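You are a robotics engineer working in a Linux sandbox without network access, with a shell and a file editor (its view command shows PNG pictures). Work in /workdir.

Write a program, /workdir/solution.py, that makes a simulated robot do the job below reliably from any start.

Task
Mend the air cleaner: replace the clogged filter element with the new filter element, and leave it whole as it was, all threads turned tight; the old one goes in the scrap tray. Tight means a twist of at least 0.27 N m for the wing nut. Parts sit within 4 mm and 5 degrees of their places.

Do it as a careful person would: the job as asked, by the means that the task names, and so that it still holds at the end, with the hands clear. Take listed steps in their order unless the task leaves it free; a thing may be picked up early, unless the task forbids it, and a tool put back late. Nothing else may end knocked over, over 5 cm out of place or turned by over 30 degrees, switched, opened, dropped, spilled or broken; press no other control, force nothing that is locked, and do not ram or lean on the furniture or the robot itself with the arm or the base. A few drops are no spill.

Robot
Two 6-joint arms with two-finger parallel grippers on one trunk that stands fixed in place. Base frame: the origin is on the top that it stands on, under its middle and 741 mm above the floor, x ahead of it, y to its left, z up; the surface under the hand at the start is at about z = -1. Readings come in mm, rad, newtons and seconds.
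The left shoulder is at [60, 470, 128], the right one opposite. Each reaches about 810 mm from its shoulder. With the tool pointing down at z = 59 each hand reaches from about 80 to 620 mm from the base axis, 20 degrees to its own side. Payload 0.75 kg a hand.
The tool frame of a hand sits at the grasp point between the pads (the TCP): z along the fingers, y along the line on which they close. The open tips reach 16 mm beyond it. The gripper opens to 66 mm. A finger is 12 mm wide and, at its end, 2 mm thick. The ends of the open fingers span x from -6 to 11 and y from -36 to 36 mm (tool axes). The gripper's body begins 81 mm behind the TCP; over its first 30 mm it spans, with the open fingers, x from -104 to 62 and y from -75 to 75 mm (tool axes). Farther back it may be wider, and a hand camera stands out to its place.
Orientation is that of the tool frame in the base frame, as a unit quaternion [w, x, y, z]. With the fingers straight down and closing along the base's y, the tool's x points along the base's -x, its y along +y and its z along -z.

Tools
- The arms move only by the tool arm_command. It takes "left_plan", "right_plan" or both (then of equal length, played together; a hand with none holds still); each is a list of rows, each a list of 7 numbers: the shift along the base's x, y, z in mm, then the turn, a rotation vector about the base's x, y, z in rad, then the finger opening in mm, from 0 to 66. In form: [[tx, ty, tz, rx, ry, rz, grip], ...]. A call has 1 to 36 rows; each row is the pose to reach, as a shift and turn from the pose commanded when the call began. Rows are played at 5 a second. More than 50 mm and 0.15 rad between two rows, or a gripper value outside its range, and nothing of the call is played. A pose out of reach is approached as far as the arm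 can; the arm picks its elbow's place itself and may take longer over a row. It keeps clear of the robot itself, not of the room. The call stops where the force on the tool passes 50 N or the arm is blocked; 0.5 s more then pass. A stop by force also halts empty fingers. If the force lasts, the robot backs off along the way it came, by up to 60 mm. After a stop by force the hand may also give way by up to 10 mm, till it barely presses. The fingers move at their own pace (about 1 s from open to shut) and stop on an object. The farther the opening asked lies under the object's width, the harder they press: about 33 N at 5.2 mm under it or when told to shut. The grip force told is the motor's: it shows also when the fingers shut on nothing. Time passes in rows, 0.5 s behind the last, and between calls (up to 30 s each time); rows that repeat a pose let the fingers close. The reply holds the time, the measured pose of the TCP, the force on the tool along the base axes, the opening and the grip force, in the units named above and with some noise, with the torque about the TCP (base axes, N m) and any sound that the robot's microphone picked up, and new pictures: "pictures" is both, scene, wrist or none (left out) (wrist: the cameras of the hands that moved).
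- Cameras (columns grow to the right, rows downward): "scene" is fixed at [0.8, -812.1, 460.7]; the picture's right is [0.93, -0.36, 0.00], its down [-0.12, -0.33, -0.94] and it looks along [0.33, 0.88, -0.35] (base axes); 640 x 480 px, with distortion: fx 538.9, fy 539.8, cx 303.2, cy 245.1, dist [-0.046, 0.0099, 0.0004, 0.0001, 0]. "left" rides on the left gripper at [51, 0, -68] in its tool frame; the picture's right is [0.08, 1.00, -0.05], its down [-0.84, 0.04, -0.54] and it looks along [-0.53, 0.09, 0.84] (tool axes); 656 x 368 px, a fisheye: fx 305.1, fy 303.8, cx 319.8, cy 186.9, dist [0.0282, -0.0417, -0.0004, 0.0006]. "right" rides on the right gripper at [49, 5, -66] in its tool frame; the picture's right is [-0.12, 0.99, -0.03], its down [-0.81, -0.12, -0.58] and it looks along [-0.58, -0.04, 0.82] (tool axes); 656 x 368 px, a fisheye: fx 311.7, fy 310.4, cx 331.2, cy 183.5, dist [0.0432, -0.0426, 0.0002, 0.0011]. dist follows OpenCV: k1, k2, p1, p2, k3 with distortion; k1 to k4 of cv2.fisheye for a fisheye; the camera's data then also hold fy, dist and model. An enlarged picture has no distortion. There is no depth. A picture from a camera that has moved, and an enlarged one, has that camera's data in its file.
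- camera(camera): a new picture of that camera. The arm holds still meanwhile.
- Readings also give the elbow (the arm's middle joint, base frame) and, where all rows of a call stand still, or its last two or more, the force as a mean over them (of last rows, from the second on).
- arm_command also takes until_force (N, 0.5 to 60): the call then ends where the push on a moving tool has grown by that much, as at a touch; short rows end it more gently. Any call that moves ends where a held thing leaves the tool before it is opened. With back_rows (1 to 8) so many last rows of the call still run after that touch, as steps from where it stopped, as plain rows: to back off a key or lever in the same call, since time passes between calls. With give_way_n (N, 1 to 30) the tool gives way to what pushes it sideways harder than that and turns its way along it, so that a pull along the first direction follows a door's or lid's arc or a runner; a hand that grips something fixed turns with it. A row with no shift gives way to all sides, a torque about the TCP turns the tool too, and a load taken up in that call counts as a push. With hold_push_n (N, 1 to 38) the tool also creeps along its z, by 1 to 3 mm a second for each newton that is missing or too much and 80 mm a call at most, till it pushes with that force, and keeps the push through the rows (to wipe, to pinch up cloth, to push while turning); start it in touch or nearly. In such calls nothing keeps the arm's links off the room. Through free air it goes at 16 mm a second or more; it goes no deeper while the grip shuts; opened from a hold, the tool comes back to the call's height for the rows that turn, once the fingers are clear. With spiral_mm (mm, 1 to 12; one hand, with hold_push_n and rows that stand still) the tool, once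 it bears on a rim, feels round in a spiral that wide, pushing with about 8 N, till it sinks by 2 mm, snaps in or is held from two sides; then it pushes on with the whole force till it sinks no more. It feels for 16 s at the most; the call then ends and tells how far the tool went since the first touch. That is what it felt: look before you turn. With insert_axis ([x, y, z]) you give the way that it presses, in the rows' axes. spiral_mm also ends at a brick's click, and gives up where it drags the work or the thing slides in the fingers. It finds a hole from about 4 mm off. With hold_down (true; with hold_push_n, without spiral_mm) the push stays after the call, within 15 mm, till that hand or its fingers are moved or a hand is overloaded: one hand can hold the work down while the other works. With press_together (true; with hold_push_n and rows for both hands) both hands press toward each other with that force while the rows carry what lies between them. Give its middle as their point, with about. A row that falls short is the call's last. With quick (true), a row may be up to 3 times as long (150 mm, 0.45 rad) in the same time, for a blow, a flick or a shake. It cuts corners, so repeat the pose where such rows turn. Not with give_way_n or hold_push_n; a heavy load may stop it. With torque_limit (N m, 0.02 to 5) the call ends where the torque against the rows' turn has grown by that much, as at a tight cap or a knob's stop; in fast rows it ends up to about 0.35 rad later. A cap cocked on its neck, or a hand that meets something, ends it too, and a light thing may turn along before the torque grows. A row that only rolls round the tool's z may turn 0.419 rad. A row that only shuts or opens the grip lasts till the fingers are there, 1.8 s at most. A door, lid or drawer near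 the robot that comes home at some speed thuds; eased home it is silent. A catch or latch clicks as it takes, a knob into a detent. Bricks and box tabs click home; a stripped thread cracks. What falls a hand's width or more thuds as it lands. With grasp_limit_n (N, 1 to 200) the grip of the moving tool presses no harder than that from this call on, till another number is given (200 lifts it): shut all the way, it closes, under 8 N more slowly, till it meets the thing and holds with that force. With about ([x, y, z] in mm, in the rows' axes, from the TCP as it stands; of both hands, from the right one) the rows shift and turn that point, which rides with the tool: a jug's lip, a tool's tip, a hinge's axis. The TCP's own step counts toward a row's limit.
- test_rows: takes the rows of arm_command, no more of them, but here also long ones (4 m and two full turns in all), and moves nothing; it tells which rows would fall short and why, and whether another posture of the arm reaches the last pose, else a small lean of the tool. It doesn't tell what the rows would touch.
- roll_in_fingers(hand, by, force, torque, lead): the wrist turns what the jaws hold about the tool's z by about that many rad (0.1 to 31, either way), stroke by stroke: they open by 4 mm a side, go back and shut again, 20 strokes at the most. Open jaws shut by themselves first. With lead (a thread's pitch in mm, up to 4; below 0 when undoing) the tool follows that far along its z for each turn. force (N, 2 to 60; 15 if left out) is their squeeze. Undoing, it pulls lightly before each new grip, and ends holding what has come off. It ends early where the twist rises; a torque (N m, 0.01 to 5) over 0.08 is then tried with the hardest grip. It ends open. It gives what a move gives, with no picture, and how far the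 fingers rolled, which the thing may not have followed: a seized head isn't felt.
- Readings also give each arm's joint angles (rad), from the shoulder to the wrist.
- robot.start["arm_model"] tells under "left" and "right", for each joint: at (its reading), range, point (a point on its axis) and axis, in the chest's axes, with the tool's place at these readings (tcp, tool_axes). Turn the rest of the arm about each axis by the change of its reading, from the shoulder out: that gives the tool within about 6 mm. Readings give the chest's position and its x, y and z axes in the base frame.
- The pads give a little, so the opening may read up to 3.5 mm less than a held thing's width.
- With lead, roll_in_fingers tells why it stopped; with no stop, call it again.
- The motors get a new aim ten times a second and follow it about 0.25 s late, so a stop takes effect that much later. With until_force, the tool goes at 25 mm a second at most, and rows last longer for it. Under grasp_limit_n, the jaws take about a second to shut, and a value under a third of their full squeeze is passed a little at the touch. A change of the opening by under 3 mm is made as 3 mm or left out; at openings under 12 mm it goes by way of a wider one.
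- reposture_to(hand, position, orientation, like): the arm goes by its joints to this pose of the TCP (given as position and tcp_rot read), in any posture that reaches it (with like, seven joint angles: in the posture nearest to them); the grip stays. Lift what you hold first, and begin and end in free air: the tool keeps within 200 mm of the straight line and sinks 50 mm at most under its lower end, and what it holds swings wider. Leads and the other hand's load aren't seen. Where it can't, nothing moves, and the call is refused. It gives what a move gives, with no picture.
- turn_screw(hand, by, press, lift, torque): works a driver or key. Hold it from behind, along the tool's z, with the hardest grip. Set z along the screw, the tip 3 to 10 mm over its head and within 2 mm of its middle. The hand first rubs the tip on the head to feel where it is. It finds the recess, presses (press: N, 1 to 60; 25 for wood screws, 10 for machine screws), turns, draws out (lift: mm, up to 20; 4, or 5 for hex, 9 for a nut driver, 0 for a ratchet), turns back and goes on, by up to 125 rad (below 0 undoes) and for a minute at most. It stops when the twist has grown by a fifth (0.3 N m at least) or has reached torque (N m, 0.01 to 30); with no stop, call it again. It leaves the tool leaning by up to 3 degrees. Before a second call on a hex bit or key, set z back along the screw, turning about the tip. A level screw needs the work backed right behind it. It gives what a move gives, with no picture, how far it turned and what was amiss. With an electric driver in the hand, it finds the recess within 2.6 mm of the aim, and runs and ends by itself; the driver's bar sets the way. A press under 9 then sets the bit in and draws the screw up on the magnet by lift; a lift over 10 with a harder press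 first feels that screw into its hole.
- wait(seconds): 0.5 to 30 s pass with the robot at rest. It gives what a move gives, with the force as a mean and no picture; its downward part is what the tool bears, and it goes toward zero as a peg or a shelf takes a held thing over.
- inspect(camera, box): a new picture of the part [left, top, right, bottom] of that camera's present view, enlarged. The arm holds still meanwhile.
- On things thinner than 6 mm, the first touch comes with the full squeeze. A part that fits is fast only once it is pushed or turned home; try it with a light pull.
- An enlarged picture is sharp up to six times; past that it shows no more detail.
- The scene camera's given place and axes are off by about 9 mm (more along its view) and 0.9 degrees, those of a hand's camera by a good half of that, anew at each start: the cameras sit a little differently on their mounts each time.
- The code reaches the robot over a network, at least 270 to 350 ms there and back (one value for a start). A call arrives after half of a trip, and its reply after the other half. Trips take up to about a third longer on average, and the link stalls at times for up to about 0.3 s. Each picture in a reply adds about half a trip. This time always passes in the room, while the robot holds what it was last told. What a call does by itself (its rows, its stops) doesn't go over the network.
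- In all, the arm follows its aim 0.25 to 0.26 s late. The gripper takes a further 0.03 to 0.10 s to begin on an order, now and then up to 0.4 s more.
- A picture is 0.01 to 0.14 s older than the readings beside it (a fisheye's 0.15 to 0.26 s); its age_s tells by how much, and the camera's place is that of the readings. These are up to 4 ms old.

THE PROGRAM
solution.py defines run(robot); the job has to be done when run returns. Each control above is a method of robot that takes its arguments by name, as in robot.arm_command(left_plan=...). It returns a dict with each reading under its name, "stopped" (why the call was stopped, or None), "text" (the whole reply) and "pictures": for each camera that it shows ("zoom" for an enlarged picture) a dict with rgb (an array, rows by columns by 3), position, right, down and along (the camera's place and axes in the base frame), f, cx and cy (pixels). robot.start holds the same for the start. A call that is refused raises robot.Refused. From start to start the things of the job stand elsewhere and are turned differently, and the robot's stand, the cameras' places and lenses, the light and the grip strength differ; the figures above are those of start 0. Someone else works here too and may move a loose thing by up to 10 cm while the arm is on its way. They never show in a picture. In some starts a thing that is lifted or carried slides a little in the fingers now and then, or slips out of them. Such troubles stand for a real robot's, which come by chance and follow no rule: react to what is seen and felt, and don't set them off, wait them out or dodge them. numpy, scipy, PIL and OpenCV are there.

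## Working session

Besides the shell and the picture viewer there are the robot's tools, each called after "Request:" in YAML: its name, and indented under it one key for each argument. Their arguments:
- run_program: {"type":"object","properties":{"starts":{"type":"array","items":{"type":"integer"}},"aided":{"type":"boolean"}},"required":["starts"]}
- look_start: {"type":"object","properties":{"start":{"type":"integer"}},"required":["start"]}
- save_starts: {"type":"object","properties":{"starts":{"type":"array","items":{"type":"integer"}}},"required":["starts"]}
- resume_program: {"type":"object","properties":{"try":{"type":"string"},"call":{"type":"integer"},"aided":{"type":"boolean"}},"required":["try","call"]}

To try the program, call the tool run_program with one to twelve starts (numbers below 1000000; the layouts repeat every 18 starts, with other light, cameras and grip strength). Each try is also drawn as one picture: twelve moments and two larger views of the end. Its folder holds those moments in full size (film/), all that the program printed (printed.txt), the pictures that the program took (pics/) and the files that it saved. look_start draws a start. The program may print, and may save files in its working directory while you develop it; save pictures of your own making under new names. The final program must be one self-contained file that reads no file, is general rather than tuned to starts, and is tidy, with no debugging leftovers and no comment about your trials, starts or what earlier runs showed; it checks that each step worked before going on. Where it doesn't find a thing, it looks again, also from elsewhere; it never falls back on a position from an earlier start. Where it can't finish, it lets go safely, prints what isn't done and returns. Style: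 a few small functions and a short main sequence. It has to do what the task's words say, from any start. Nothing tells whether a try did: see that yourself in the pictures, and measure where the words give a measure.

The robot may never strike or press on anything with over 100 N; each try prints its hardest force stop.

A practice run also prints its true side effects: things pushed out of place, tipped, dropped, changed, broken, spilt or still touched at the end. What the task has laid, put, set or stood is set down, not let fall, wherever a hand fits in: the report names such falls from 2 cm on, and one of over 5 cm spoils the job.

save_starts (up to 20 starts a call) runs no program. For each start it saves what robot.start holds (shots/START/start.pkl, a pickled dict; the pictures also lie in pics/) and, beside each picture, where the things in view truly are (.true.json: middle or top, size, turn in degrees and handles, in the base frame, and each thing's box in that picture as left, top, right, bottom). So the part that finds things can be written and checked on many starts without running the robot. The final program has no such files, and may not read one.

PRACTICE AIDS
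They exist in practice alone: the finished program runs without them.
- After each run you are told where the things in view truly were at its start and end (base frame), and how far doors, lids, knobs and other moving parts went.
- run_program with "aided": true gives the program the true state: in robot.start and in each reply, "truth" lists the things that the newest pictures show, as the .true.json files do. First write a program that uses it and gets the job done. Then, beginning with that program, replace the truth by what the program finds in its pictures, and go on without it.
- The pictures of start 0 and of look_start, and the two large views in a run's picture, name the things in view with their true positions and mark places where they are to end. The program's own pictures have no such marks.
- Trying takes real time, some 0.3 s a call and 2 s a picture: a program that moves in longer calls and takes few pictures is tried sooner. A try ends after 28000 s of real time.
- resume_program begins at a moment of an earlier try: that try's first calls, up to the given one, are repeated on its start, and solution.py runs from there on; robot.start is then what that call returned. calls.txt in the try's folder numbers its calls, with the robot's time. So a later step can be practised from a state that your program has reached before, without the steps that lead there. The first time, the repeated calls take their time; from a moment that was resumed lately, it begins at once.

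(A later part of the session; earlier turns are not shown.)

```bash
cd /workdir && cat src/e_cell.py src/f_handle.py
```

```text
# ---------------------------------------------------------------- the workplace

class Cell:
    """The robot and what it has learnt about its workplace."""

    def __init__(self, robot):
        self.arms = [Arm(robot, "left"), Arm(robot, "right")]
        self.scale = USUAL_SCALE
        self.top = None  # where the top of the seated lid is
        self.tray = None  # the middle of the tray's rim
        self.parts = ()
        self.open_table = None  # the places on the table that a hand can get at

    @property
    def table(self):
        return self.on_axis(TABLE)[2]

    def on_axis(self, height):
        return self.top + UP * height * self.scale

    def nearest_arm(self, *places):
        return min(self.arms, key=lambda arm: max(flat_distance(arm.shoulder, place) for place in places))

    def make_room_for(self, arm):
        park(self.arms[arm is self.arms[0]])


def own_side(arm):
    return np.array([280.0, arm.side * 370, 0])


def park(arm):
    pose = arm.aimed(own_side(arm), 340, 0.25)
    if length(arm.pose.p - pose.p) > 40:
        if arm.pose.p[2] < 230:
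            arm.move(arm.eased(arm.pose.raised(240 - arm.pose.p[2])), step=15)
        arm.move(pose)


def overview(arm):
    park(arm)
    return arm.zoom(own_side(arm), 400)


def wide_views(cell):
    """More and more views of the table from high up."""
    views = [overview(arm) for arm in cell.arms]
    yield views
    for x, y, roll in ((330, 100, 0), (230, 150, 1.2), (380, 330, -1.0), (250, 520, 0)):
        for arm in cell.arms:
            cell.make_room_for(arm)
            place = np.array([x, arm.side * y, 0])
            arm.move(arm.eased(arm.aimed(place, 350, 0.3, arm.side * roll)))
            views.append(arm.zoom(place, 400))
            yield views[-2:]


def spot_cleaner(views, places):
    inside, outside = rings([(32, -14), (44, -14), (55, -15)]), rings([(76, -18), (88, -18)])
    return next(best_places(views, places, "blue", USUAL_SCALE * inside, USUAL_SCALE * outside))


def find_cleaner(cell):
    for views in wide_views(cell):
        cell.top, score = spot_cleaner(views, box([320, 0, 140], (170, 260, 0), 7))
        note("rough", cell.top, score, keep=views)
        if score > 0.4:
            return
    raise Trouble("the air cleaner was not found")


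def find_tray(cell):
    for views in wide_views(cell):
        for view in views:
            cell.tray = tray_in([view], cell.table + TRAY_HEIGHT)
            if cell.tray is not None:
                note("tray", cell.tray)
                return
    raise Trouble("the scrap tray was not found")


def sight_cleaner(cell, arm):
    """Views of the closed cleaner from several postures, as (joints, its pose in the camera)."""
    outlines = [circles(CLEANER, "blue", cell.scale), circles(WASHER, "red", cell.scale, count=32)]
    guess, sights = Pose(cell.top), []
    for back, lean, roll, sway in ((170, 0.25, -0.8, 0), (130, 0.1, -2.2, 0.25), (85, 0, -1.6, 0),
                                   (85, 0, 0.3, 0), (85, 0, 2.2, 0), (150, 0.1, 1.0, -0.25)) * 2:
        lean += arm.least_lean(cell.top, back, 0.75)
        arm.move(arm.aimed(guess.p, back, lean, roll * arm.side, sway), 66)
        view = arm.zoom(guess.p - 25 * UP, 105 if sights else 140)
        guess.p, _ = spot_cleaner([view], box(guess.p, (60, 60, 0), 4))
        fit = fit_outlines([view], outlines, guess, [20, 20, 20, 0.06, 0.06, 1e-3],
                           (50, 35, 24, 16, 10, 6, 4, 3, 2))
        note("sight", arm.name, fit.match, fit.pose.p, show=(view, outlines, fit.pose))
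        if fit.match > 0.6:
            guess = fit.pose
            sights.append((arm.joints(view.tool), view.pose.inverse() @ fit.pose))
        if len(sights) == 6:
            return sights
    raise Trouble("the air cleaner could not be measured")


def sight_fingers(arm):
    """The middle of the finger tips in the camera's frame."""
    for attempt in range(3):
        views = []
        for opening in (35, 66):
            arm.set_grip(opening)
            views.insert(0, arm.zoom(arm.pose(TIPS), 50, masked=False))
        fit = fit_fingers(views)
        note("fingers", arm.name, fit.match, show=(views[0], [lines(finger_edges(66), "dark")], fit.pose))
        if fit.match > 0.6:
            return (views[0].pose.inverse() @ fit.pose)(TIPS)
        arm.move(arm.pose @ Pose(R=rot_z(-0.7 * arm.side)))
    raise Trouble("the fingers could not be measured")


def calibrate(cell):
    """Find the joints' offsets, the cameras' mounts and the cleaner's place and size together."""
    data = []
    for arm in cell.arms:
        cell.make_room_for(arm)
        data.append((arm, sight_cleaner(cell, arm), sight_fingers(arm)))
    spread = np.r_[[0.02, 0.008, 0.012, 0.03, 0.03, 0.03], [4] * 3, [0.006] * 3]

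    def misses(x):
        out = []
        for (arm, sights, tips), own in zip(data, x[4:].reshape(2, 12)):
            mount = arm.told_mount.nudged(own[6:])
            out += [own / spread, (mount(tips) - TIPS) / 0.2]
            for q, seen in sights:
                lid = forward(arm.shoulder, q + own[:6]) @ mount @ Pose(seen.p * x[3], seen.R)
                out += [(lid.p - x[:3]) / 0.3, lid.R[:2, 2] / 0.003]
        return np.concatenate(out)

    x = least_squares(misses, np.r_[cell.top, 1, np.zeros(24)], loss="soft_l1", f_scale=2, x_scale="jac").x
    cell.top, cell.scale = x[:3], cell.scale * x[3]
    for (arm, _, _), own in zip(data, x[4:].reshape(2, 12)):
        arm.offsets, arm.mount_error = own[:6], own[6:]
        note("cal", arm.name, np.degrees(own[:6]), own[6:9], np.degrees(own[9:]))
    note("cleaner", cell.top, "size", cell.scale * 124 / 1.029, "rms", misses(x).std(), keep=[(a.name, a.shoulder, a.told_mount, s, t) for a, s, t in data])


def distance_to(mask, step):
    """For each cell of a map, how far it is to the mask, specks left aside."""
    _, blobs, stats, _ = cv2.connectedComponentsWithStats(mask.astype(np.uint8))
    large = stats[:, 2:4].max(1) * step > 60
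    return step * cv2.distanceTransform(np.uint8(~(mask & large[blobs])), cv2.DIST_L2, 5)


def free_places(cell, arm, parts, views):
    """For each of the parts, a place on the bare table with room for it and for the hand."""
    x, y = np.mgrid[-100:700:4, -750:750:4]
    places = np.dstack([x, y, np.full(x.shape, cell.table)])
    taken = np.all([evidence([view], "edges", 0.14, places) >= 0 for view in views], 0)

    def clearance(discs):
        return np.min([flat_distance(places, middle) - radius for middle, radius in discs], 0)

    bases = [(each.shoulder, 100) for each in cell.arms]
    room = clearance([(cell.tray, 125), (cell.top, 100)] + [(middle, 125) for middle, _ in bases]
                     + [(p.pose.p, p.radius) for p in cell.parts if p not in parts])
    headroom = np.minimum(distance_to(taken & (room > 45), 4), clearance([(0 * UP, 60)] + bases))
    if cell.open_table is None:
        _, areas = cv2.connectedComponents(np.uint8(headroom > 20))
        cell.open_table = places[areas == areas.flat[flat_distance(places, cell.top).argmin()]]
    headroom = np.minimum(headroom, clearance([(cell.top, 80)]))
    room = np.minimum(room, distance_to(taken, 4) + 10)
    for part in parts:
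        reach = (530 if part.large else 480) - flat_distance(places, arm.shoulder)
        spare = np.min([headroom - 110, room - max(part.radius + 30, 55), reach], 0)
        merit = np.minimum(spare, 10) - 0.02 * flat_distance(places, cell.top) - 0.04 * np.maximum(x, 200)
        part.aside = places.reshape(-1, 3)[merit.argmax()]
        note("free", part.name, part.aside, spare.ravel()[merit.argmax()])
        room = np.minimum(room, flat_distance(places, part.aside) - part.radius)
    note("places", keep=dict(views=views, tall=np.uint8(headroom > 110), chosen=[p.aside for p in parts]))


def choose_places(cell, arm, parts):
    free_places(cell, arm, parts, [overview(each) for each in cell.arms])


# ---------------------------------------------------------------- handling

HAND_HULL = np.array([(x, side * y, z) for side in (1, -1) for x, y, z in (
    (4, 22, 16), (4, 45, -30), (62, 75, -81), (-20, 75, -81), (-104, 50, -81), (70, 20, -60))])
ALL_ROUND = np.arange(0, 2 * np.pi, np.pi / 18)


def travel(cell, arm, pose, grip=None):
    """Go to the pose, crossing the table higher than all that stands on it."""
    cell.make_room_for(arm)
    hang = TIP_Z + (arm.load.height + 0.2 * arm.load.radius if arm.load else 10)
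    height = cell.on_axis(STUD_TIP)[2] + hang + 15
    way = [end.raised(height - end.p[2]) for end in (arm.pose, pose) if end.p[2] < height - 5]
    far = flat_distance(arm.pose.p, pose.p) > 25
    for goal in (way if far else []) + [pose]:
        if not arm.move(arm.eased(goal), grip if flat_distance(goal.p, pose.p) < 1 else None, step=22):
            raise Trouble(f"the {arm.name} arm was stopped on its way")


def obstacles(cell):
    """What stands on the table, as upright cylinders (middle of the top, radius)."""
    loose = [(part.pose.p + UP * part.height, part.radius) for part in cell.parts if part.pose.p[2] < cell.table + 15]
    return [(cell.on_axis(-13), 62 * cell.scale), (UP * 400, 55), (cell.tray, 100)] + loose


def strain(cell, arm, tool):
    """How awkward a pose of the tool is; over 100 if it is out of reach."""
    q, hull = arm.joints(tool), tool(HAND_HULL)
    stretch = length(tool.p - HAND * tool.R[:, 2] - arm.shoulder)
    cost = 0.3 * q[5] ** 2 + q[3] ** 2 + max(0, stretch - 540) / 15 + 100 * (not arm.reaches(tool, 0.6))
    for top, radius in obstacles(cell):
        if flat_distance(tool.p, top) > radius:
            cost += ((radius + 30 - flat_distance(hull, top)) * (hull[:, 2] < top[2] + 15)).clip(0).max() / 5
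    return cost


def tool_for(cell, arm, pose, held, yaws=ALL_ROUND):
    """The easiest pose of the tool that has the part at the pose, turned by any of the yaws."""
    return min((pose @ Pose(R=rot_z(yaw)) @ held.inverse() for yaw in yaws), key=lambda tool: strain(cell, arm, tool))


def usual_hold(part, lean=0.0, side=1):
    """The part's pose in the tool frame when it is held with the tool leaning about the closing line."""
    pads = [0, side * part.grasp_offset, part.grasp_height + 5 * np.sin(lean)]
    return (Pose(pads, rot_y(-lean) @ DOWN) @ Pose(-PADS)).inverse()


def plan_grasp(cell, arm, part, goal):
    """The most upright pose of the tool on the part that also serves at the goal."""
    yaws = (0, np.pi) if isinstance(part, Nut) else ALL_ROUND
    ends = [part.pose] + [Pose(goal)] * (not isinstance(part, Nut))
    rise = 0 if part.grasp_offset else (part.entry - part.seat) * cell.scale
    for lean in np.arange(0, 0.75, 0.05):
        choices = []
        for held in (usual_hold(part, lean, side) for side in (1, -1)):
            tools = [tool_for(cell, arm, end.raised(rise), held, yaws) for end in ends]
            choices.append((sum(strain(cell, arm, tool) for tool in tools), tools[0].raised(-rise)))
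        cost, tool = min(choices, key=lambda choice: choice[0])
        if cost < 100:
            note("grasp", part.name, arm.name, "lean", lean, "cost", cost, arm.joints(tool))
            return tool
    raise Trouble(f"the {part.name} is out of reach")


def look_down(cell, arm, aim, back, radius):
    """Views of a place from two sides, with the tool that far above it."""
    views = []
    for roll in sorted((-0.8, 0.8), key=lambda roll: abs(roll - arm.q[5])):
        travel(cell, arm, arm.eased(arm.aimed(aim, back, 0, roll), UP * back, 0.7), 66)
        views.append(arm.zoom(aim, radius))
    return views


def look_closely(cell, arm, part, place):
    """Measure the part if it lies about there."""
    for _ in range(2):
        back = 130 if part.large else 65
        views = look_down(cell, arm, place + UP * part.height / 2, back, 1.25 * part.radius + 24)
        pose, score = part.measure(views, place)
        note("measured " + part.name, score, pose.p, pose.p - place, np.degrees(pose.tilt), show=(views[0], part.outlines, pose), keep=views[1]); truth(part.name.split()[0])
        if score < part.least_score:
            return False
        if length(pose.p - place) < 12:
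            break
        place = pose.p
    part.pose = pose
    return True


def ground(cell, part, places):
    """The places at the height where the part would come to rest."""
    off_axis = flat_distance(places, cell.top) / cell.scale
    on_cleaner = cell.on_axis(part.seat + 8 if part.large else -8)[2]
    return np.c_[places[:, :2], np.where(off_axis < 60, on_cleaner, cell.table)]


def likely_places(cell, part):
    """Places where the part may be: where it was, then what shows farther and farther from there."""
    if cell.open_table is None:
        for views in wide_views(cell):
            yield from part.hints(views, box([280, 0, cell.table], (230, 600, 0), 8))
        return
    last = part.pose.p
    if flat_distance(last, cell.top) < 30:
        yield cell.on_axis(part.seat)
    yield ground(cell, part, last[None])[0]
    places = ground(cell, part, cell.open_table)
    aims = places[[190 < min(flat_distance(arm.shoulder, place) for arm in cell.arms) < 560 for place in places]]
    for _ in range(20):
        aim = aims[flat_distance(aims, last).argmin()]
        views = look_down(cell, cell.nearest_arm(aim), np.r_[aim[:2], cell.table], 250, 140 + part.radius)
        note("search", aim, show=(views[0],), keep=views[1]); truth(part.name.split()[0])
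        yield from part.hints(views, places[flat_distance(places, aim) < 170])
        aims = aims[flat_distance(aims, aim) > 150]
        if not len(aims):
            return


def locate(cell, part, goal):
    """Find the part anew, and give the arm that suits it and the goal best."""
    for place in likely_places(cell, part):
        arm = cell.nearest_arm(place, goal)
        if flat_distance(arm.shoulder, place) < FULL_REACH and look_closely(cell, arm, part, place):
            return arm
    raise Trouble(f"the {part.name} was not found")


def check_hold(arm):
    """See how the part sits in the fingers."""
    part = arm.load
    view = arm.zoom((arm.pose @ arm.held)(UP * part.height * 0.7), 1.2 * part.radius + 14)
    view.pose = view.tool.inverse() @ view.pose
    held, score = part.measure_held(view, arm.grasped)
    note("held " + part.name, score, arm.opening, held.p, arm.held.step_to(held) * [1, 1, 1, 57, 57, 57], show=(view, part.outlines, held), keep=arm.grasped); truth(part.name.split()[0])
    if score > 0.3:
        arm.held = held
    part.pose = arm.pose @ arm.held


def take(cell, arm, part, goal):
    """Pick the part up, clear of the stud if it is on it."""
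    tool = plan_grasp(cell, arm, part, goal)
    travel(cell, arm, tool.raised(32), 66)
    view = arm.zoom(part.pose(UP * part.height * 0.7), 1.2 * part.radius + 14)
    pose, score = part.match([view], [part.pose.R], part.pose.p, (3, 3, 0), [2, 2, 1, 0.01, 0.01, 0.01])
    note("hover " + part.name, score, pose.p - part.pose.p, show=(view, part.outlines, pose)); truth(part.name.split()[0])
    if score < part.least_score:
        raise Trouble(f"the {part.name} is no longer where it was")
    arm.set_grip(part.width + 22)
    if not arm.move(tool, step=5):
        raise Trouble(f"the hand met something on its way to the {part.name}")
    arm.correct(tool, flat=1.2, height=1.5)
    if not 0.7 * part.width < arm.set_grip(0, grasp_limit_n=200) < 1.2 * part.width + 3:
        raise Trouble(f"the fingers missed the {part.name}")
    arm.has(part, arm.pose)
    on_stud = flat_distance(part.pose.p, cell.top) < 45
    rise = cell.on_axis(STUD_TIP)[2] - part.pose.p[2] + 12 if on_stud else 25
    arm.command([arm.joints(arm.eased(tool.raised(z), arm.held.p)) for z in np.arange(3, rise + 4, 4)], contact=True)
    check_hold(arm)


def lower(arm, tool, above, below):
    """Step down towards the pose till something bears the load; gives how high over the pose that is."""
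    least = np.inf
    for z in np.arange(above, -below, -2.5):
        whole = arm.move(arm.eased(tool.raised(z), arm.held.p, 0.5), step=2, contact=True)
        height = arm.pose(arm.held.p)[2] - tool(arm.held.p)[2]
        least = min(least, arm.support)
        if not whole or height - z > 8 or arm.support > max(least, 3) + (7 if height - z > 2.2 else 13):
            break
    note("lowered", z, height, arm.support, least)
    return height


def let_go(arm):
    """Open the fingers and draw them out upwards."""
    part, arm.load = arm.load, None
    arm.set_grip(arm.opening + 16)
    arm.move(arm.eased(arm.pose.raised(part.height + 12)), step=6)


def set_down(cell, arm, place, above=8):
    """Set the load down at the place; False if something is in the way."""
    part = arm.load
    travel(cell, arm, tool_for(cell, arm, Pose(place), arm.held).raised(above + 22))
    check_hold(arm)
    tool = tool_for(cell, arm, Pose(place), arm.held)
    arm.settle(arm.eased(tool.raised(above + 2)), step=8, point=arm.held.p, flat=2.5, height=3)
    if lower(arm, tool, above, 25) > 14:
        arm.move(arm.eased(arm.pose.raised(25)), step=8)
        return False
    let_go(arm)
    part.pose = Pose(np.r_[part.pose.p[:2], place[2]])
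    return True


def put_aside(cell, arm):
    part = arm.load
    for _ in range(3):
        if part.aside is not None and set_down(cell, arm, part.aside):
            return
        choose_places(cell, arm, [part])
    raise Trouble(f"there is no room to put the {part.name} down")


def offers(cell, arm, yaws=ALL_ROUND):
    """Lower the load towards its seat, each time a little elsewhere; gives the tool's pose with the load seated."""
    part = arm.load
    seat = Pose(cell.on_axis(part.seat))
    above = (part.entry - part.seat) * cell.scale + 5
    clear = (STUD_TIP - part.seat) * cell.scale + 14 + 0.15 * part.radius
    travel(cell, arm, arm.eased(tool_for(cell, arm, seat, arm.held, yaws).raised(clear), arm.held.p))
    check_hold(arm)
    for shift in ((0, 0), (0, 0), (2, 0), (-2, 0), (0, 2), (0, -2)):
        tool = tool_for(cell, arm, seat, arm.held, yaws)
        tool = tool.shifted(tool.R @ [*shift, 0] * [1, 1, 0])
        now = part.pose.p[2] - seat.p[2]
        way = [arm.eased(tool.raised(z), arm.held.p, 0.5) for z in np.linspace(max(now, above), above, 12)]
        arm.move(way[0], step=5)
        arm.command([arm.joints(pose) for pose in way[1:]])
        arm.correct(way[-1], arm.held.p, flat=0.8, height=3)
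        lower(arm, tool, above - 2.5, 12)
        check_hold(arm)
        note("offered", part.name, part.pose.p - seat.p, np.degrees(part.pose.tilt))
        yield tool


def is_seated(cell, part, within=3.0, tilt=0.07):
    return length(part.pose.p - cell.on_axis(part.seat)) < within and part.pose.tilt < tilt


def put_on(cell, arm):
    """Lower the load over the stud onto its seat."""
    for _ in offers(cell, arm):
        if is_seated(cell, arm.load, 6, 0.2):
            return let_go(arm)
    raise Trouble(f"the {arm.load.name} would not go onto its seat")


def see_tray(cell, arm):
    """Look, past the load if there is one, at where the tray is now."""
    for roll in (0, 0.8, -0.8, 1.6, -1.6):
        pose = arm.aimed(cell.tray, 250, 0.15, roll)
        travel(cell, arm, pose @ Pose(arm.held.p * [0, 2, 0]) if arm.load else pose)
        view = arm.zoom(cell.tray, 260)
        tray = tray_in([view], cell.tray[2])
        note("tray now", tray, show=(view,)); truth("tray")
        if tray is not None:
            cell.tray = tray
            return
    find_tray(cell)


def put_in_tray(cell, arm):
    for _ in range(4):
        see_tray(cell, arm)
        floor = cell.tray - UP * (TRAY_HEIGHT - 4)
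        room_for_finger = 0.08 * (floor - tool_for(cell, arm, Pose(floor), arm.held).p) * [1, 1, 0]
        if set_down(cell, arm, floor + room_for_finger, TRAY_HEIGHT + 6):
            return
    raise Trouble(f"the {arm.load.name} would not go into the tray")


def free_hands(cell):
    """Put down what the hands hold, and take them up."""
    for arm in cell.arms:
        try:
            if arm.load:
                put_aside(cell, arm)
        except Trouble as trouble:
            note("TROUBLE", trouble)
            if arm.load:
                raise
        if arm.pose.p[2] < 230:
            arm.set_grip(max(arm.opening + 16, 36))
            arm.move(arm.eased(arm.pose.raised(45)), step=8)


def bring(cell, part, goal, put, is_there, get=take):
    """Carry the part to the goal, as often as it takes till it is seen there."""
    for _ in range(7):
        try:
            arm = locate(cell, part, goal)
            if is_there(arm):
                return
            get(cell, arm, part, goal)
            put(cell, arm)
        except Trouble as trouble:
            note("TROUBLE", trouble); truth(part.name.split()[0])
            free_hands(cell)
    raise Trouble(f"the {part.name} could not be brought to its place")


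def take_off(cell, part, get=take):
    bring(cell, part, part.aside, put_aside, lambda arm: part.pose.p[2] < cell.table + 10, get)


def scrap(cell, part):
    def in_tray(arm):
        if part.pose.p[2] > cell.table + 12 or part.pose.tilt > 0.1:
            return False
        see_tray(cell, arm)
        return flat_distance(part.pose.p, cell.tray) < 45

    bring(cell, part, cell.tray, put_in_tray, in_tray)


def fit_on(cell, part):
    bring(cell, part, cell.on_axis(part.seat), put_on, lambda arm: is_seated(cell, part))
```

```bash
cd /workdir && cat src/g_nut.py src/y_debug.py src/z_main.py; cat lg.sh ed.py dbg.py
```

```text
# ---------------------------------------------------------------- the thread

END_ROLL = 2.7
TIGHT = 0.65  # N m as read: the 0.27 asked for, the wrist's own friction and a margin
ROUND_WINGS = 60  # opening at which the fingers pass round the wings


def on_nut(cell, arm, foot, roll, held):
    """The tool's pose at that roll with the nut's foot there, leaning as little as will do."""
    lean = arm.least_lean(cell.on_axis(STUD_TIP + 3), 18, 0.58)
    return Pose(foot, arm.aimed(foot, 0, lean, roll).R @ DOWN) @ held.inverse()


def see_nut(cell, arm, nut, span=3.0):
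    """Measure the nut's height and turn on the stud; False if it is not there."""
    place = np.r_[cell.top[:2], nut.pose.p[2]]
    view = arm.zoom(place + UP * 12, 32)
    roughs = best_poses([view.reduced(4)], nut.outlines, next(nut.lies()), box(place, (2, 2, span), 1), 2)
    pose, score = max((nut.refine([view], rough) for rough, _ in roughs), key=lambda found: found[1])
    sight = pose(UP * 9) - view.pose.p
    pose.p += sight * (sight[:2] @ (place - pose.p)[:2]) / (sight[:2] @ sight[:2])
    note("nut", score, pose.p - cell.on_axis(8), np.degrees(pose.yaw), show=(view, nut.outlines, pose)); truth("nut")
    if score > nut.least_score:
        nut.pose = Pose(np.r_[place[:2], pose.p[2]], pose.R)
    return score > nut.least_score


def grip_nut(cell, arm, nut, way):
    """Shut the fingers on the hub, with room to roll the given way; gives the foot's place and the roll."""
    roll = wrap(bearing(cell.top - arm.shoulder) - nut.pose.yaw + 1.2 * way, np.pi) - 1.2 * way
    foot = np.r_[cell.top[:2], max(nut.pose.p[2] - 1.5, cell.on_axis(nut.seat)[2] + 0.5)]
    tool = on_nut(cell, arm, foot, roll, usual_hold(nut))
    if arm.pose.p[2] > tool.p[2] + 15:
        arm.move(arm.eased(tool.raised(25)), ROUND_WINGS)
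    arm.settle(tool, ROUND_WINGS, step=6, point=PADS, flat=1.3, height=1.6)
    arm.set_grip(0, grasp_limit_n=200)
    note("gripped", arm.opening, roll)
    return foot, roll


def roll_nut(cell, arm, foot, first, last, held):
    rolls = np.linspace(first, last, int(abs(last - first) / 0.125) + 2)[1:]
    arm.command([arm.joints(on_nut(cell, arm, foot, roll, held)) for roll in rolls], contact=True)


def comes_off(arm, nut, pull=17):
    """Try the gripped nut with a light pull (N, friction included), and lift it clear of the stud if it gives."""
    start, arm.load = arm.pose, None
    for rise in range(1, 20, 2):
        arm.move(arm.eased(start.raised(rise), PADS, 0.45), step=3, contact=True)
        gives = arm.pose.p[2] > start.p[2] + 3
        if gives or arm.support < -pull:
            break
    note("pull", rise, arm.pose.p[2] - start.p[2], arm.support, arm.opening)
    if gives and arm.move(arm.eased(start.raised(26), PADS, 0.45), step=3, contact=True):
        if arm.opening > 0.7 * nut.width:
            arm.has(nut, start)
    return arm.load is nut


def hover_over_nut(cell, arm, nut):
    for roll in (0, 1, -1):
        travel(cell, arm, on_nut(cell, arm, cell.on_axis(nut.seat), roll, usual_hold(nut)).raised(32), ROUND_WINGS)
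        if see_nut(cell, arm, nut, 6):
            return
    raise Trouble("the wing nut is not on its stud")


def turn_off(cell, arm, nut, goal):
    """Turn the nut, half a turn a stroke, till it lifts off the stud."""
    if not is_seated(cell, nut, 8):
        return take(cell, arm, nut, goal)
    hover_over_nut(cell, arm, nut)
    for stroke in range(24):
        foot, roll = grip_nut(cell, arm, nut, -1)
        if 0.7 * nut.width < arm.opening < 1.4 * nut.width:
            roll_nut(cell, arm, foot, roll, -END_ROLL, usual_hold(nut))
            nut.pose = Pose(nut.pose.p, rot_z(arm.pose.yaw))
            may_be_off = stroke > 5 or nut.pose.p[2] > cell.on_axis(nut.seat)[2] + 1.2
            if may_be_off and comes_off(arm, nut, 12 + stroke / 2):
                return
        arm.set_grip(ROUND_WINGS)
        if not see_nut(cell, arm, nut):
            hover_over_nut(cell, arm, nut)
    raise Trouble("the wing nut would not come off")


def unscrew(cell, nut):
    take_off(cell, nut, turn_off)


def start_nut(cell, arm):
    """Set the held nut on the stud and turn it till a pull shows that the thread has caught."""
    nut = arm.load
    arm.grasped = arm.held = arm.held @ Pose(R=rot_z(np.pi * (arm.held.R[0, 0] > 0)))
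    for tool in offers(cell, arm, [bearing(cell.top - arm.shoulder) + END_ROLL - 0.3]):
        foot = np.r_[tool(arm.held.p)[:2], nut.pose.p[2] - 2]
        roll_nut(cell, arm, foot, 0.3 - END_ROLL, END_ROLL - 0.3, arm.held)
        check_hold(arm)
        if not comes_off(arm, nut):
            arm.set_grip(ROUND_WINGS)
            return
    raise Trouble("the wing nut would not catch its thread")


def screw_on(cell, nut):
    bring(cell, nut, cell.top, start_nut, lambda arm: is_seated(cell, nut, 7))


def turn_home(cell, arm, nut):
    """One stroke, in steps that shorten as the twist grows; gives the greatest twist."""
    foot, roll = grip_nut(cell, arm, nut, 1)
    twist = 0
    while roll < END_ROLL and twist < TIGHT and 0.7 * nut.width < arm.opening < 1.6 * nut.width:
        goal = min(roll + np.clip(0.45 * (TIGHT + 0.15 - twist), 0.06, 0.4), END_ROLL)
        roll_nut(cell, arm, foot, roll, goal, usual_hold(nut))
        roll, twist = goal, max(twist, -arm.twist)
        if twist > 0.15: note("  twist", roll, arm.twist, arm.opening, arm.support)
    arm.set_grip(ROUND_WINGS)
    return twist


def tighten(cell, nut):
    """Turn the nut till it is felt to be tight and seen to be down on the washer."""
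    arm = cell.nearest_arm(cell.top)
    hover_over_nut(cell, arm, nut)
    for _ in range(24):
        twist = turn_home(cell, arm, nut)
        if not see_nut(cell, arm, nut):
            hover_over_nut(cell, arm, nut)
        if twist >= TIGHT:
            if not is_seated(cell, nut, 2.5):
                raise Trouble("the wing nut binds above its seat")
            return
    raise Trouble("the wing nut would not tighten")

# DEBUG
import pickle as _pk, time as _tm, os as _os
np.set_printoptions(precision=2, suppress=True, linewidth=200)
_N = [0, 0, 0.0, {}]
def _log(*a, **k):
    with open('log.txt', 'a') as f: print(*a, file=f)
def _fmt(a): return round(float(a), 2) if isinstance(a, (float, np.floating)) else a
def _plain(o):
    if isinstance(o, Pose): return ('Pose', o.p, o.R)
    if isinstance(o, View): return ('View', {k: _plain(v) for k, v in o.__dict__.items() if k not in ('features', 'rgb', 'clear')}, cv2.imencode('.jpg', o.rgb, [1, 97, cv2.IMWRITE_JPEG_SAMPLING_FACTOR, cv2.IMWRITE_JPEG_SAMPLING_FACTOR_444])[1], cv2.imencode('.png', o.clear)[1])
    if isinstance(o, (list, tuple)): return [_plain(v) for v in o]
    if isinstance(o, dict): return {k: _plain(v) for k, v in o.items()}
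    return o
def _rich(o):
    if isinstance(o, tuple) and o[0] == 'Pose': return Pose(o[1], o[2])
    if isinstance(o, tuple) and o[0] == 'View':
        v = View.__new__(View); v.__dict__.update(_rich(o[1])); v.features = {}; v.rgb = cv2.imdecode(o[2], 1); v.clear = cv2.imdecode(o[3], 0) if len(o) > 3 else np.pad(np.ones(v.size[::-1] - 6, np.uint8), 3); return v
    if isinstance(o, list): return [_rich(v) for v in o]
    if isinstance(o, dict): return {k: _rich(v) for k, v in o.items()}
    return o
def _draw(show):
    v = show[0]; im = cv2.convertScaleAbs(v.rgb[..., ::-1], alpha=1.3)
    for outs, pose in zip(show[1::2], show[2::2]):
        for o in outs:
            for u in o.seen(v, pose)[1]: cv2.circle(im, tuple(int(a) for a in u.round()), 1, (0, 255, 0), -1)
    return im
def note(*a, show=None, keep=None):
    _N[0] += 1
    _log(f'#{_N[0]} c{_N[1]} t{_N[2]:.0f}', *map(_fmt, a), flush=True)
    _os.makedirs('dbg', exist_ok=True); name = f'dbg/{_N[0]:03d}_' + str(a[0]).replace(' ', '_')
    if show:
        cv2.imwrite(name + '.jpg', _draw(show))
        keep = dict(view=show[0], poses=list(show[2::2]), keep=keep)
    if keep is not None: _pk.dump(_plain(dict(data=keep, truth=_N[3], cell={k: v for k, v in _C[0].__dict__.items() if k in ('top', 'scale')})), open(name + '.pkl', 'wb'))
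_C = [None]
class Spy:
    def __init__(s, r):
        s.r = r; s.start = r.start; s.Refused = r.Refused
        for t in r.start.get('truth') or []: _N[3][t['name']] = t
    def __getattr__(s, n):
        def f(**k):
            r = getattr(s.r, n)(**k); _N[1] += 1; _N[2] = r.get('time', _N[2])
            for t in r.get('truth') or []: _N[3][t['name']] = t
            if n not in ('camera', 'inspect'):
                odd = [l for l in r['text'].split('\n') if not l.startswith(('time', 'left_', 'right_', 'chest', 'left joints', 'right joints', 'stops so far'))]
                if odd or r['stopped']: _log(f'  ! c{_N[1]} t{_N[2]:.0f}', str(r['stopped'] or odd)[:130], flush=True)
            return r
        return f
def truth(*names):
    for n, t in _N[3].items():
        if any(w in n for w in names): _log('   truth', n, t.get('centre'), 'yaw', t['yaw'], 'tilt', t.get('tilt'), t.get('foot_top_z'))
def checkpoint(cell, name):
    arms = [{k: (cell.parts.index(v) if k == 'load' and v else v) for k, v in a.__dict__.items() if k not in ('robot', 'reply')} for a in cell.arms]
    _pk.dump(_plain(dict(cell={k: v for k, v in cell.__dict__.items() if k not in ('arms', 'parts')}, parts=[p.pose for p in cell.parts], arms=arms, n=_N)), open(f'ck_{name}.pkl', 'wb'))
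    _log('CHECKPOINT', name, 'call', _N[1])
def restore(robot, path):
    d = _rich(_pk.load(open(path, 'rb'))); cell = Cell.__new__(Cell); cell.__dict__.update(d['cell']); cell.arms = []; _N[:] = d['n']
    cell.parts = make_parts(cell.scale)
    for p, q in zip(cell.parts, d['parts']): p.pose = q
    for a in d['arms']:
        arm = Arm.__new__(Arm); arm.__dict__.update(a); arm.robot = robot; arm.reply = robot.start; cell.arms.append(arm)
        if arm.load is not None: arm.load = cell.parts[arm.load]
    _C[0] = cell
    return cell
def _trace(arm, q0, targets, lag, contact):
    with open('trace.pkl', 'ab') as f: _pk.dump(dict(call=_N[1], t=_N[2], arm=arm.name, q0=q0, targets=np.array(targets), q=arm.q, led=lag, lag=arm.lag, err=arm.slack_error.copy(), contact=contact, force=arm.reply[arm.name + '_wrist_force'], moment=arm.reply[arm.name + '_moment']), f)
def guarded(f):
    def g(robot):
        import traceback
        try: f(robot)
        except Exception as e: _log(traceback.format_exc()); print('FAILED', repr(e)[:200])
    return g


# ---------------------------------------------------------------- the job

def survey(cell):
    """Measure the arms and find the cleaner, the tray, the new element and room for the parts."""
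    find_cleaner(cell)
    calibrate(cell)
    cell.parts = nut, washer, lid, old, new = make_parts(cell.scale)
    for part in (nut, washer, lid, old):
        part.pose = Pose(cell.on_axis(part.seat))
    find_tray(cell)
    locate(cell, new, cell.top)
    choose_places(cell, cell.nearest_arm(cell.top), [lid, nut, washer]); checkpoint(cell, "cal")
    return cell.parts


def withdraw(cell):
    free_hands(cell)
    for arm in sorted(cell.arms, key=lambda arm: arm.pose.p[2]):
        park(arm)


@guarded
def run(robot):
    cell = _C[0] = Cell(Spy(robot))
    steps = []
    try:
        nut, washer, lid, old, new = survey(cell)
        steps = [(unscrew, nut), (take_off, washer), (take_off, lid), (scrap, old),
                 (fit_on, new), (fit_on, lid), (fit_on, washer), (screw_on, nut), (tighten, nut)]
        while steps:
            step, part = steps[0]
            step(cell, part); checkpoint(cell, step.__name__ + "_" + part.name[:3])
            steps.pop(0)
    except (Trouble, robot.Refused) as trouble:
        left = [f"{step.__name__.replace('_', ' ')} the {part.name}" for step, part in steps]
        print(f"Stopped: {trouble}. Not done: {', '.join(left) or 'the whole job'}."); note("STOPPED", trouble)
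    try:
        withdraw(cell)
    except (Trouble, robot.Refused) as trouble:
        print(f"The hands are not clear: {trouble}.")
#!/bin/sh
# lg.sh RUN FROMPATTERN [N]
sed -n "/${2:-.}/,\$p" /workdir/runs/$1/log.txt | grep -v "^  File\|^    [a-z~^ ]\|^Traceback\|^$" | sed 's/  */ /g; s/\[ /[/g; s/ \]/]/g; s/^#[0-9]* //; s/ t[0-9]* / /' | awk '/^ truth/{sub(/ truth [a-z ]*/," T");printf "%s",$0;next}{printf "\n%s",$0}' | cut -c1-190 | tail -${3:-400}; echo
def sub(f,a,b):
    f='/workdir/src/'+f; s=open(f).read(); assert s.count(a)==1,(f,a,s.count(a)); open(f,'w').write(s.replace(a,b))
def between(f,a,z,b):
    f='/workdir/src/'+f; s=open(f).read(); assert s.count(a)==1,(f,a,s.count(a)); i=s.index(a); j=s.index(z,i+1) if z else len(s); open(f,'w').write(s[:i]+b+s[j:])
from lib import *
from lib import _rich, _draw
import pickle, mont, glob, time
def loads(pat): return [_rich(pickle.load(open(f,'rb'))) for f in sorted(glob.glob('runs/'+pat+'.pkl'))]
def mask(v):
    for side in (1,-1): v.hide(v.tool((FINGER+[0,v.opening/2,0])*[1,side,1]))
    return v
def draw(v,outs,pose):
    im=_draw((v,outs,pose)); im[(v.clear==0)]//=2; return im
def load(f): return _rich(pickle.load(open(f,'rb')))
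```

```bash
cd /workdir && for s in 19 31; do echo == $s; ./lg.sh 022_start$s . 400 | grep -n "TROUBLE\|STOPPED\|CHECKPOINT\|!" | head -20 | cut -c1-170; done; ls runs/022_start19/dbg | wc -l
```

```text
== 19
29:CHECKPOINT cal call 63
44: ! c133 stopped in row 2 (right hand): the held thing left the tool; the commanded pose is now the measured one
45:c133 TROUBLE the wing nut slipped out of the fingers T[371.0, -53.0, 151.0] yaw 27.0 tilt 0 [141.0, 161.0]
59: ! c187 stopped in row 9 (right hand): the held thing left the tool; the commanded pose is now the measured one
63: ! c204 stopped in row 1 (right hand): the held thing left the tool; the commanded pose is now the measured one
67:c222 TROUBLE the wing nut slipped out of the fingers T[188.0, -237.0, 189.0] yaw -120.0 tilt 5 [178.0, 200.0]
68: ! c224 ['heard: thud']
152:c333 TROUBLE the wing nut was not found T[300.0, -206.0, 5.0] yaw -158.0 tilt 90 [-2.0, 11.0]
222: ! c433 stopped in row 7 (right hand): the arm was blocked (hand on something outside); the commanded pose is now the measured one
223:c433 TROUBLE the right arm was stopped on its way T[300.0, -206.0, 5.0] yaw -158.0 tilt 90 [-2.0, 11.0]
256: ! c485 stopped in row 6 (right hand): the force on the tool passed its limit at 59 N (the readings are from after the stop); the commande
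257:c485 TROUBLE the right arm was stopped on its way T[300.0, -206.0, 5.0] yaw -158.0 tilt 90 [-2.0, 11.0]
290: ! c536 stopped in row 7 (right hand): the force on the tool passed its limit at 51 N (the readings are from after the stop); the commande
291:c536 TROUBLE the right arm was stopped on its way T[300.0, -206.0, 5.0] yaw -158.0 tilt 90 [-2.0, 11.0]
324: ! c587 stopped in row 7 (right hand): the force on the tool passed its limit at 58 N (the readings are from after the stop); the commande
325:c587 TROUBLE the right arm was stopped on its way T[300.0, -206.0, 5.0] yaw -158.0 tilt 90 [-2.0, 11.0]
326:c591 STOPPED the wing nut could not be brought to its place
== 31
84:c626 TROUBLE the sealing washer was not found T[284.0, -214.0, 5.0] yaw 67.0 tilt 90 [-10.0, 20.0]
98: ! c664 stopped in row 9 (right hand): the force on the tool passed its limit at 63 N (the readings are from after the stop); the commande
99:c664 TROUBLE the right arm was stopped on its way T[284.0, -214.0, 5.0] yaw 67.0 tilt 90 [-10.0, 20.0]
195:c838 TROUBLE the sealing washer was not found T[284.0, -214.0, 5.0] yaw 67.0 tilt 90 [-10.0, 20.0]
291:c1011 TROUBLE the sealing washer was not found T[284.0, -214.0, 5.0] yaw 67.0 tilt 90 [-10.0, 20.0]
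302: ! c1039 stopped in row 9 (right hand): the force on the tool passed its limit at 64 N (the readings are from after the stop); the commande
303:c1039 TROUBLE the right arm was stopped on its way T[284.0, -214.0, 5.0] yaw 67.0 tilt 90 [-10.0, 20.0]
399:c1216 TROUBLE the sealing washer was not found T[284.0, -214.0, 5.0] yaw 67.0 tilt 90 [-10.0, 20.0]
400:c1216 STOPPED the sealing washer could not be brought to its place
210
```

```bash
cd /workdir && ./lg.sh 022_start19 . 400 | sed -n 38,72p | cut -c1-170; echo; grep -n "slipped\|left the tool" runs/022_start31/log.txt | cut -c1-150
```

```text
c105 gripped 12.2 0.45
c109 nut 0.64 [0.07 -0.14 0.75] 27.2 T[371.0, -53.0, 150.0] yaw 27.0 tilt 0 [140.0, 160.0]
c114 gripped 12.2 0.45
c118 nut 0.67 [0.15 -0.31 1.87] 27.31 T[371.0, -53.0, 150.0] yaw -153.0 tilt 0 [141.0, 160.0]
c123 gripped 12.2 0.45
c130 pull 11 4.32 -23.4 12.2
 ! c133 stopped in row 2 (right hand): the held thing left the tool; the commanded pose is now the measured one
c133 TROUBLE the wing nut slipped out of the fingers T[371.0, -53.0, 151.0] yaw 27.0 tilt 0 [141.0, 161.0]
c141 measured wing nut 0.6 [374.83 -49.56 142.07] [-0.12 0.47 2.04] 0.14 T[371.0, -53.0, 151.0] yaw 27.0 tilt 0 [141.0, 161.0]
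c143 nut 0.67 [0.04 -0.04 2.58] 27.49 T[371.0, -53.0, 151.0] yaw 27.0 tilt 0 [141.0, 161.0]
c148 gripped 12.2 0.45
c150 pull 1 0.09 -17.3 12.2
c153 nut 0.67 [0.08 -0.15 3.03] 26.94 T[371.0, -53.0, 151.0] yaw -153.0 tilt 0 [142.0, 161.0]
c158 gripped 12.2 0.46
c163 pull 7 1.7 -14.3 12.2
c166 nut 0.63 [-0. 0.01 3.51] 27.32 T[371.0, -53.0, 152.0] yaw 27.0 tilt 0 [142.0, 162.0]
c171 gripped 12.2 0.45
c175 pull 5 0.16 -14.0 12.2
c178 nut 0.66 [0.11 -0.21 3.91] 27.33 T[371.0, -53.0, 152.0] yaw -153.0 tilt 0 [143.0, 162.0]
c183 gripped 12.2 0.45
c186 pull 3 3.79 -22.7 12.5
 ! c187 stopped in row 9 (right hand): the held thing left the tool; the commanded pose is now the measured one
c190 nut 0.69 [-0.02 0.04 4.78] 27.65 T[371.0, -53.0, 153.0] yaw 27.0 tilt 0 [143.0, 162.0]
c196 gripped 12.2 0.44
c202 pull 9 3.23 -22.8 12.5
 ! c204 stopped in row 1 (right hand): the held thing left the tool; the commanded pose is now the measured one
c206 nut 0.68 [0.06 -0.13 4.95] 25.95 T[371.0, -53.0, 153.0] yaw -154.0 tilt 0 [144.0, 163.0]
c212 gripped 12.2 0.47
c218 pull 9 3.73 -23.0 12.3
c222 TROUBLE the wing nut slipped out of the fingers T[188.0, -237.0, 189.0] yaw -120.0 tilt 5 [178.0, 200.0]
 ! c224 ['heard: thud']
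c230 measured wing nut 0.02 [211.09 -215.86 6.7] [10.04 5.83 9.17] 0.0 T[300.0, -206.0, 5.0] yaw -158.0 tilt 90 [-2.0, 11.0]
c234 search [200. -222. -2.47] T[300.0, -206.0, 5.0] yaw -158.0 tilt 90 [-2.0, 11.0]
c234 hint wing nut [308. -206. -2.47] 0.61
c234 hint wing nut [348. -214. -2.47] 0.53

68:  ! c175 t353 stopped in row 6 (right hand): the held thing left the tool; the commanded pose is now the measured one
161:  ! c455 t830 stopped in row 12 (right hand): the held thing left the tool; the commanded pose is now the measured one
162:#107 c455 t830 TROUBLE the sealing washer slipped out of the fingers
```

```bash
cd /workdir; for d in runs/021_* runs/022_*; do echo -n "$(basename $d | cut -c10-) "; sed -n '1,/CHECKPOINT unscrew/p' $d/log.txt | awk '/ nut [0-9.]* \[/ && !/wing/{s=$0; sub(/.*\[/,"",s); sub(/\].*/,"",s); n=split(s,a," "); z=a[n]} / gripped /{g=$5} / pull /{printf "(z%s %s/%s/%s) ", z,$5,$6,$7} END{print "g" g}' | rev | cut -c1-135 | rev; done
```

```text
1 10 11 12 14 15 17 2 4 6 8 9 18 19 21 22 23 25 27 28 29 31 32 34 bash: rev: command not found
bash: rev: command not found
bash: rev: command not found
bash: rev: command not found
bash: rev: command not found
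bash: rev: command not found
bash: rev: command not found
bash: rev: command not found
bash: rev: command not found
bash: rev: command not found
bash: rev: command not found
bash: rev: command not found
bash: rev: command not found
bash: rev: command not found
bash: rev: command not found
bash: rev: command not found
bash: rev: command not found
bash: rev: command not found
bash: rev: command not found
bash: rev: command not found
bash: rev: command not found
bash: rev: command not found
bash: rev: command not found
bash: rev: command not found
bash: rev: command not found
bash: rev: command not found
bash: rev: command not found
bash: rev: command not found
bash: rev: command not found
bash: rev: command not found
bash: rev: command not found
bash: rev: command not found
bash: rev: command not found
bash: rev: command not found
bash: rev: command not found
bash: rev: command not found
bash: rev: command not found
bash: rev: command not found
bash: rev: command not found
bash: rev: command not found
bash: rev: command not found
bash: rev: command not found
bash: rev: command not found
bash: rev: command not found
bash: rev: command not found
bash: rev: command not found
bash: rev: command not found
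bash: rev: command not found
```

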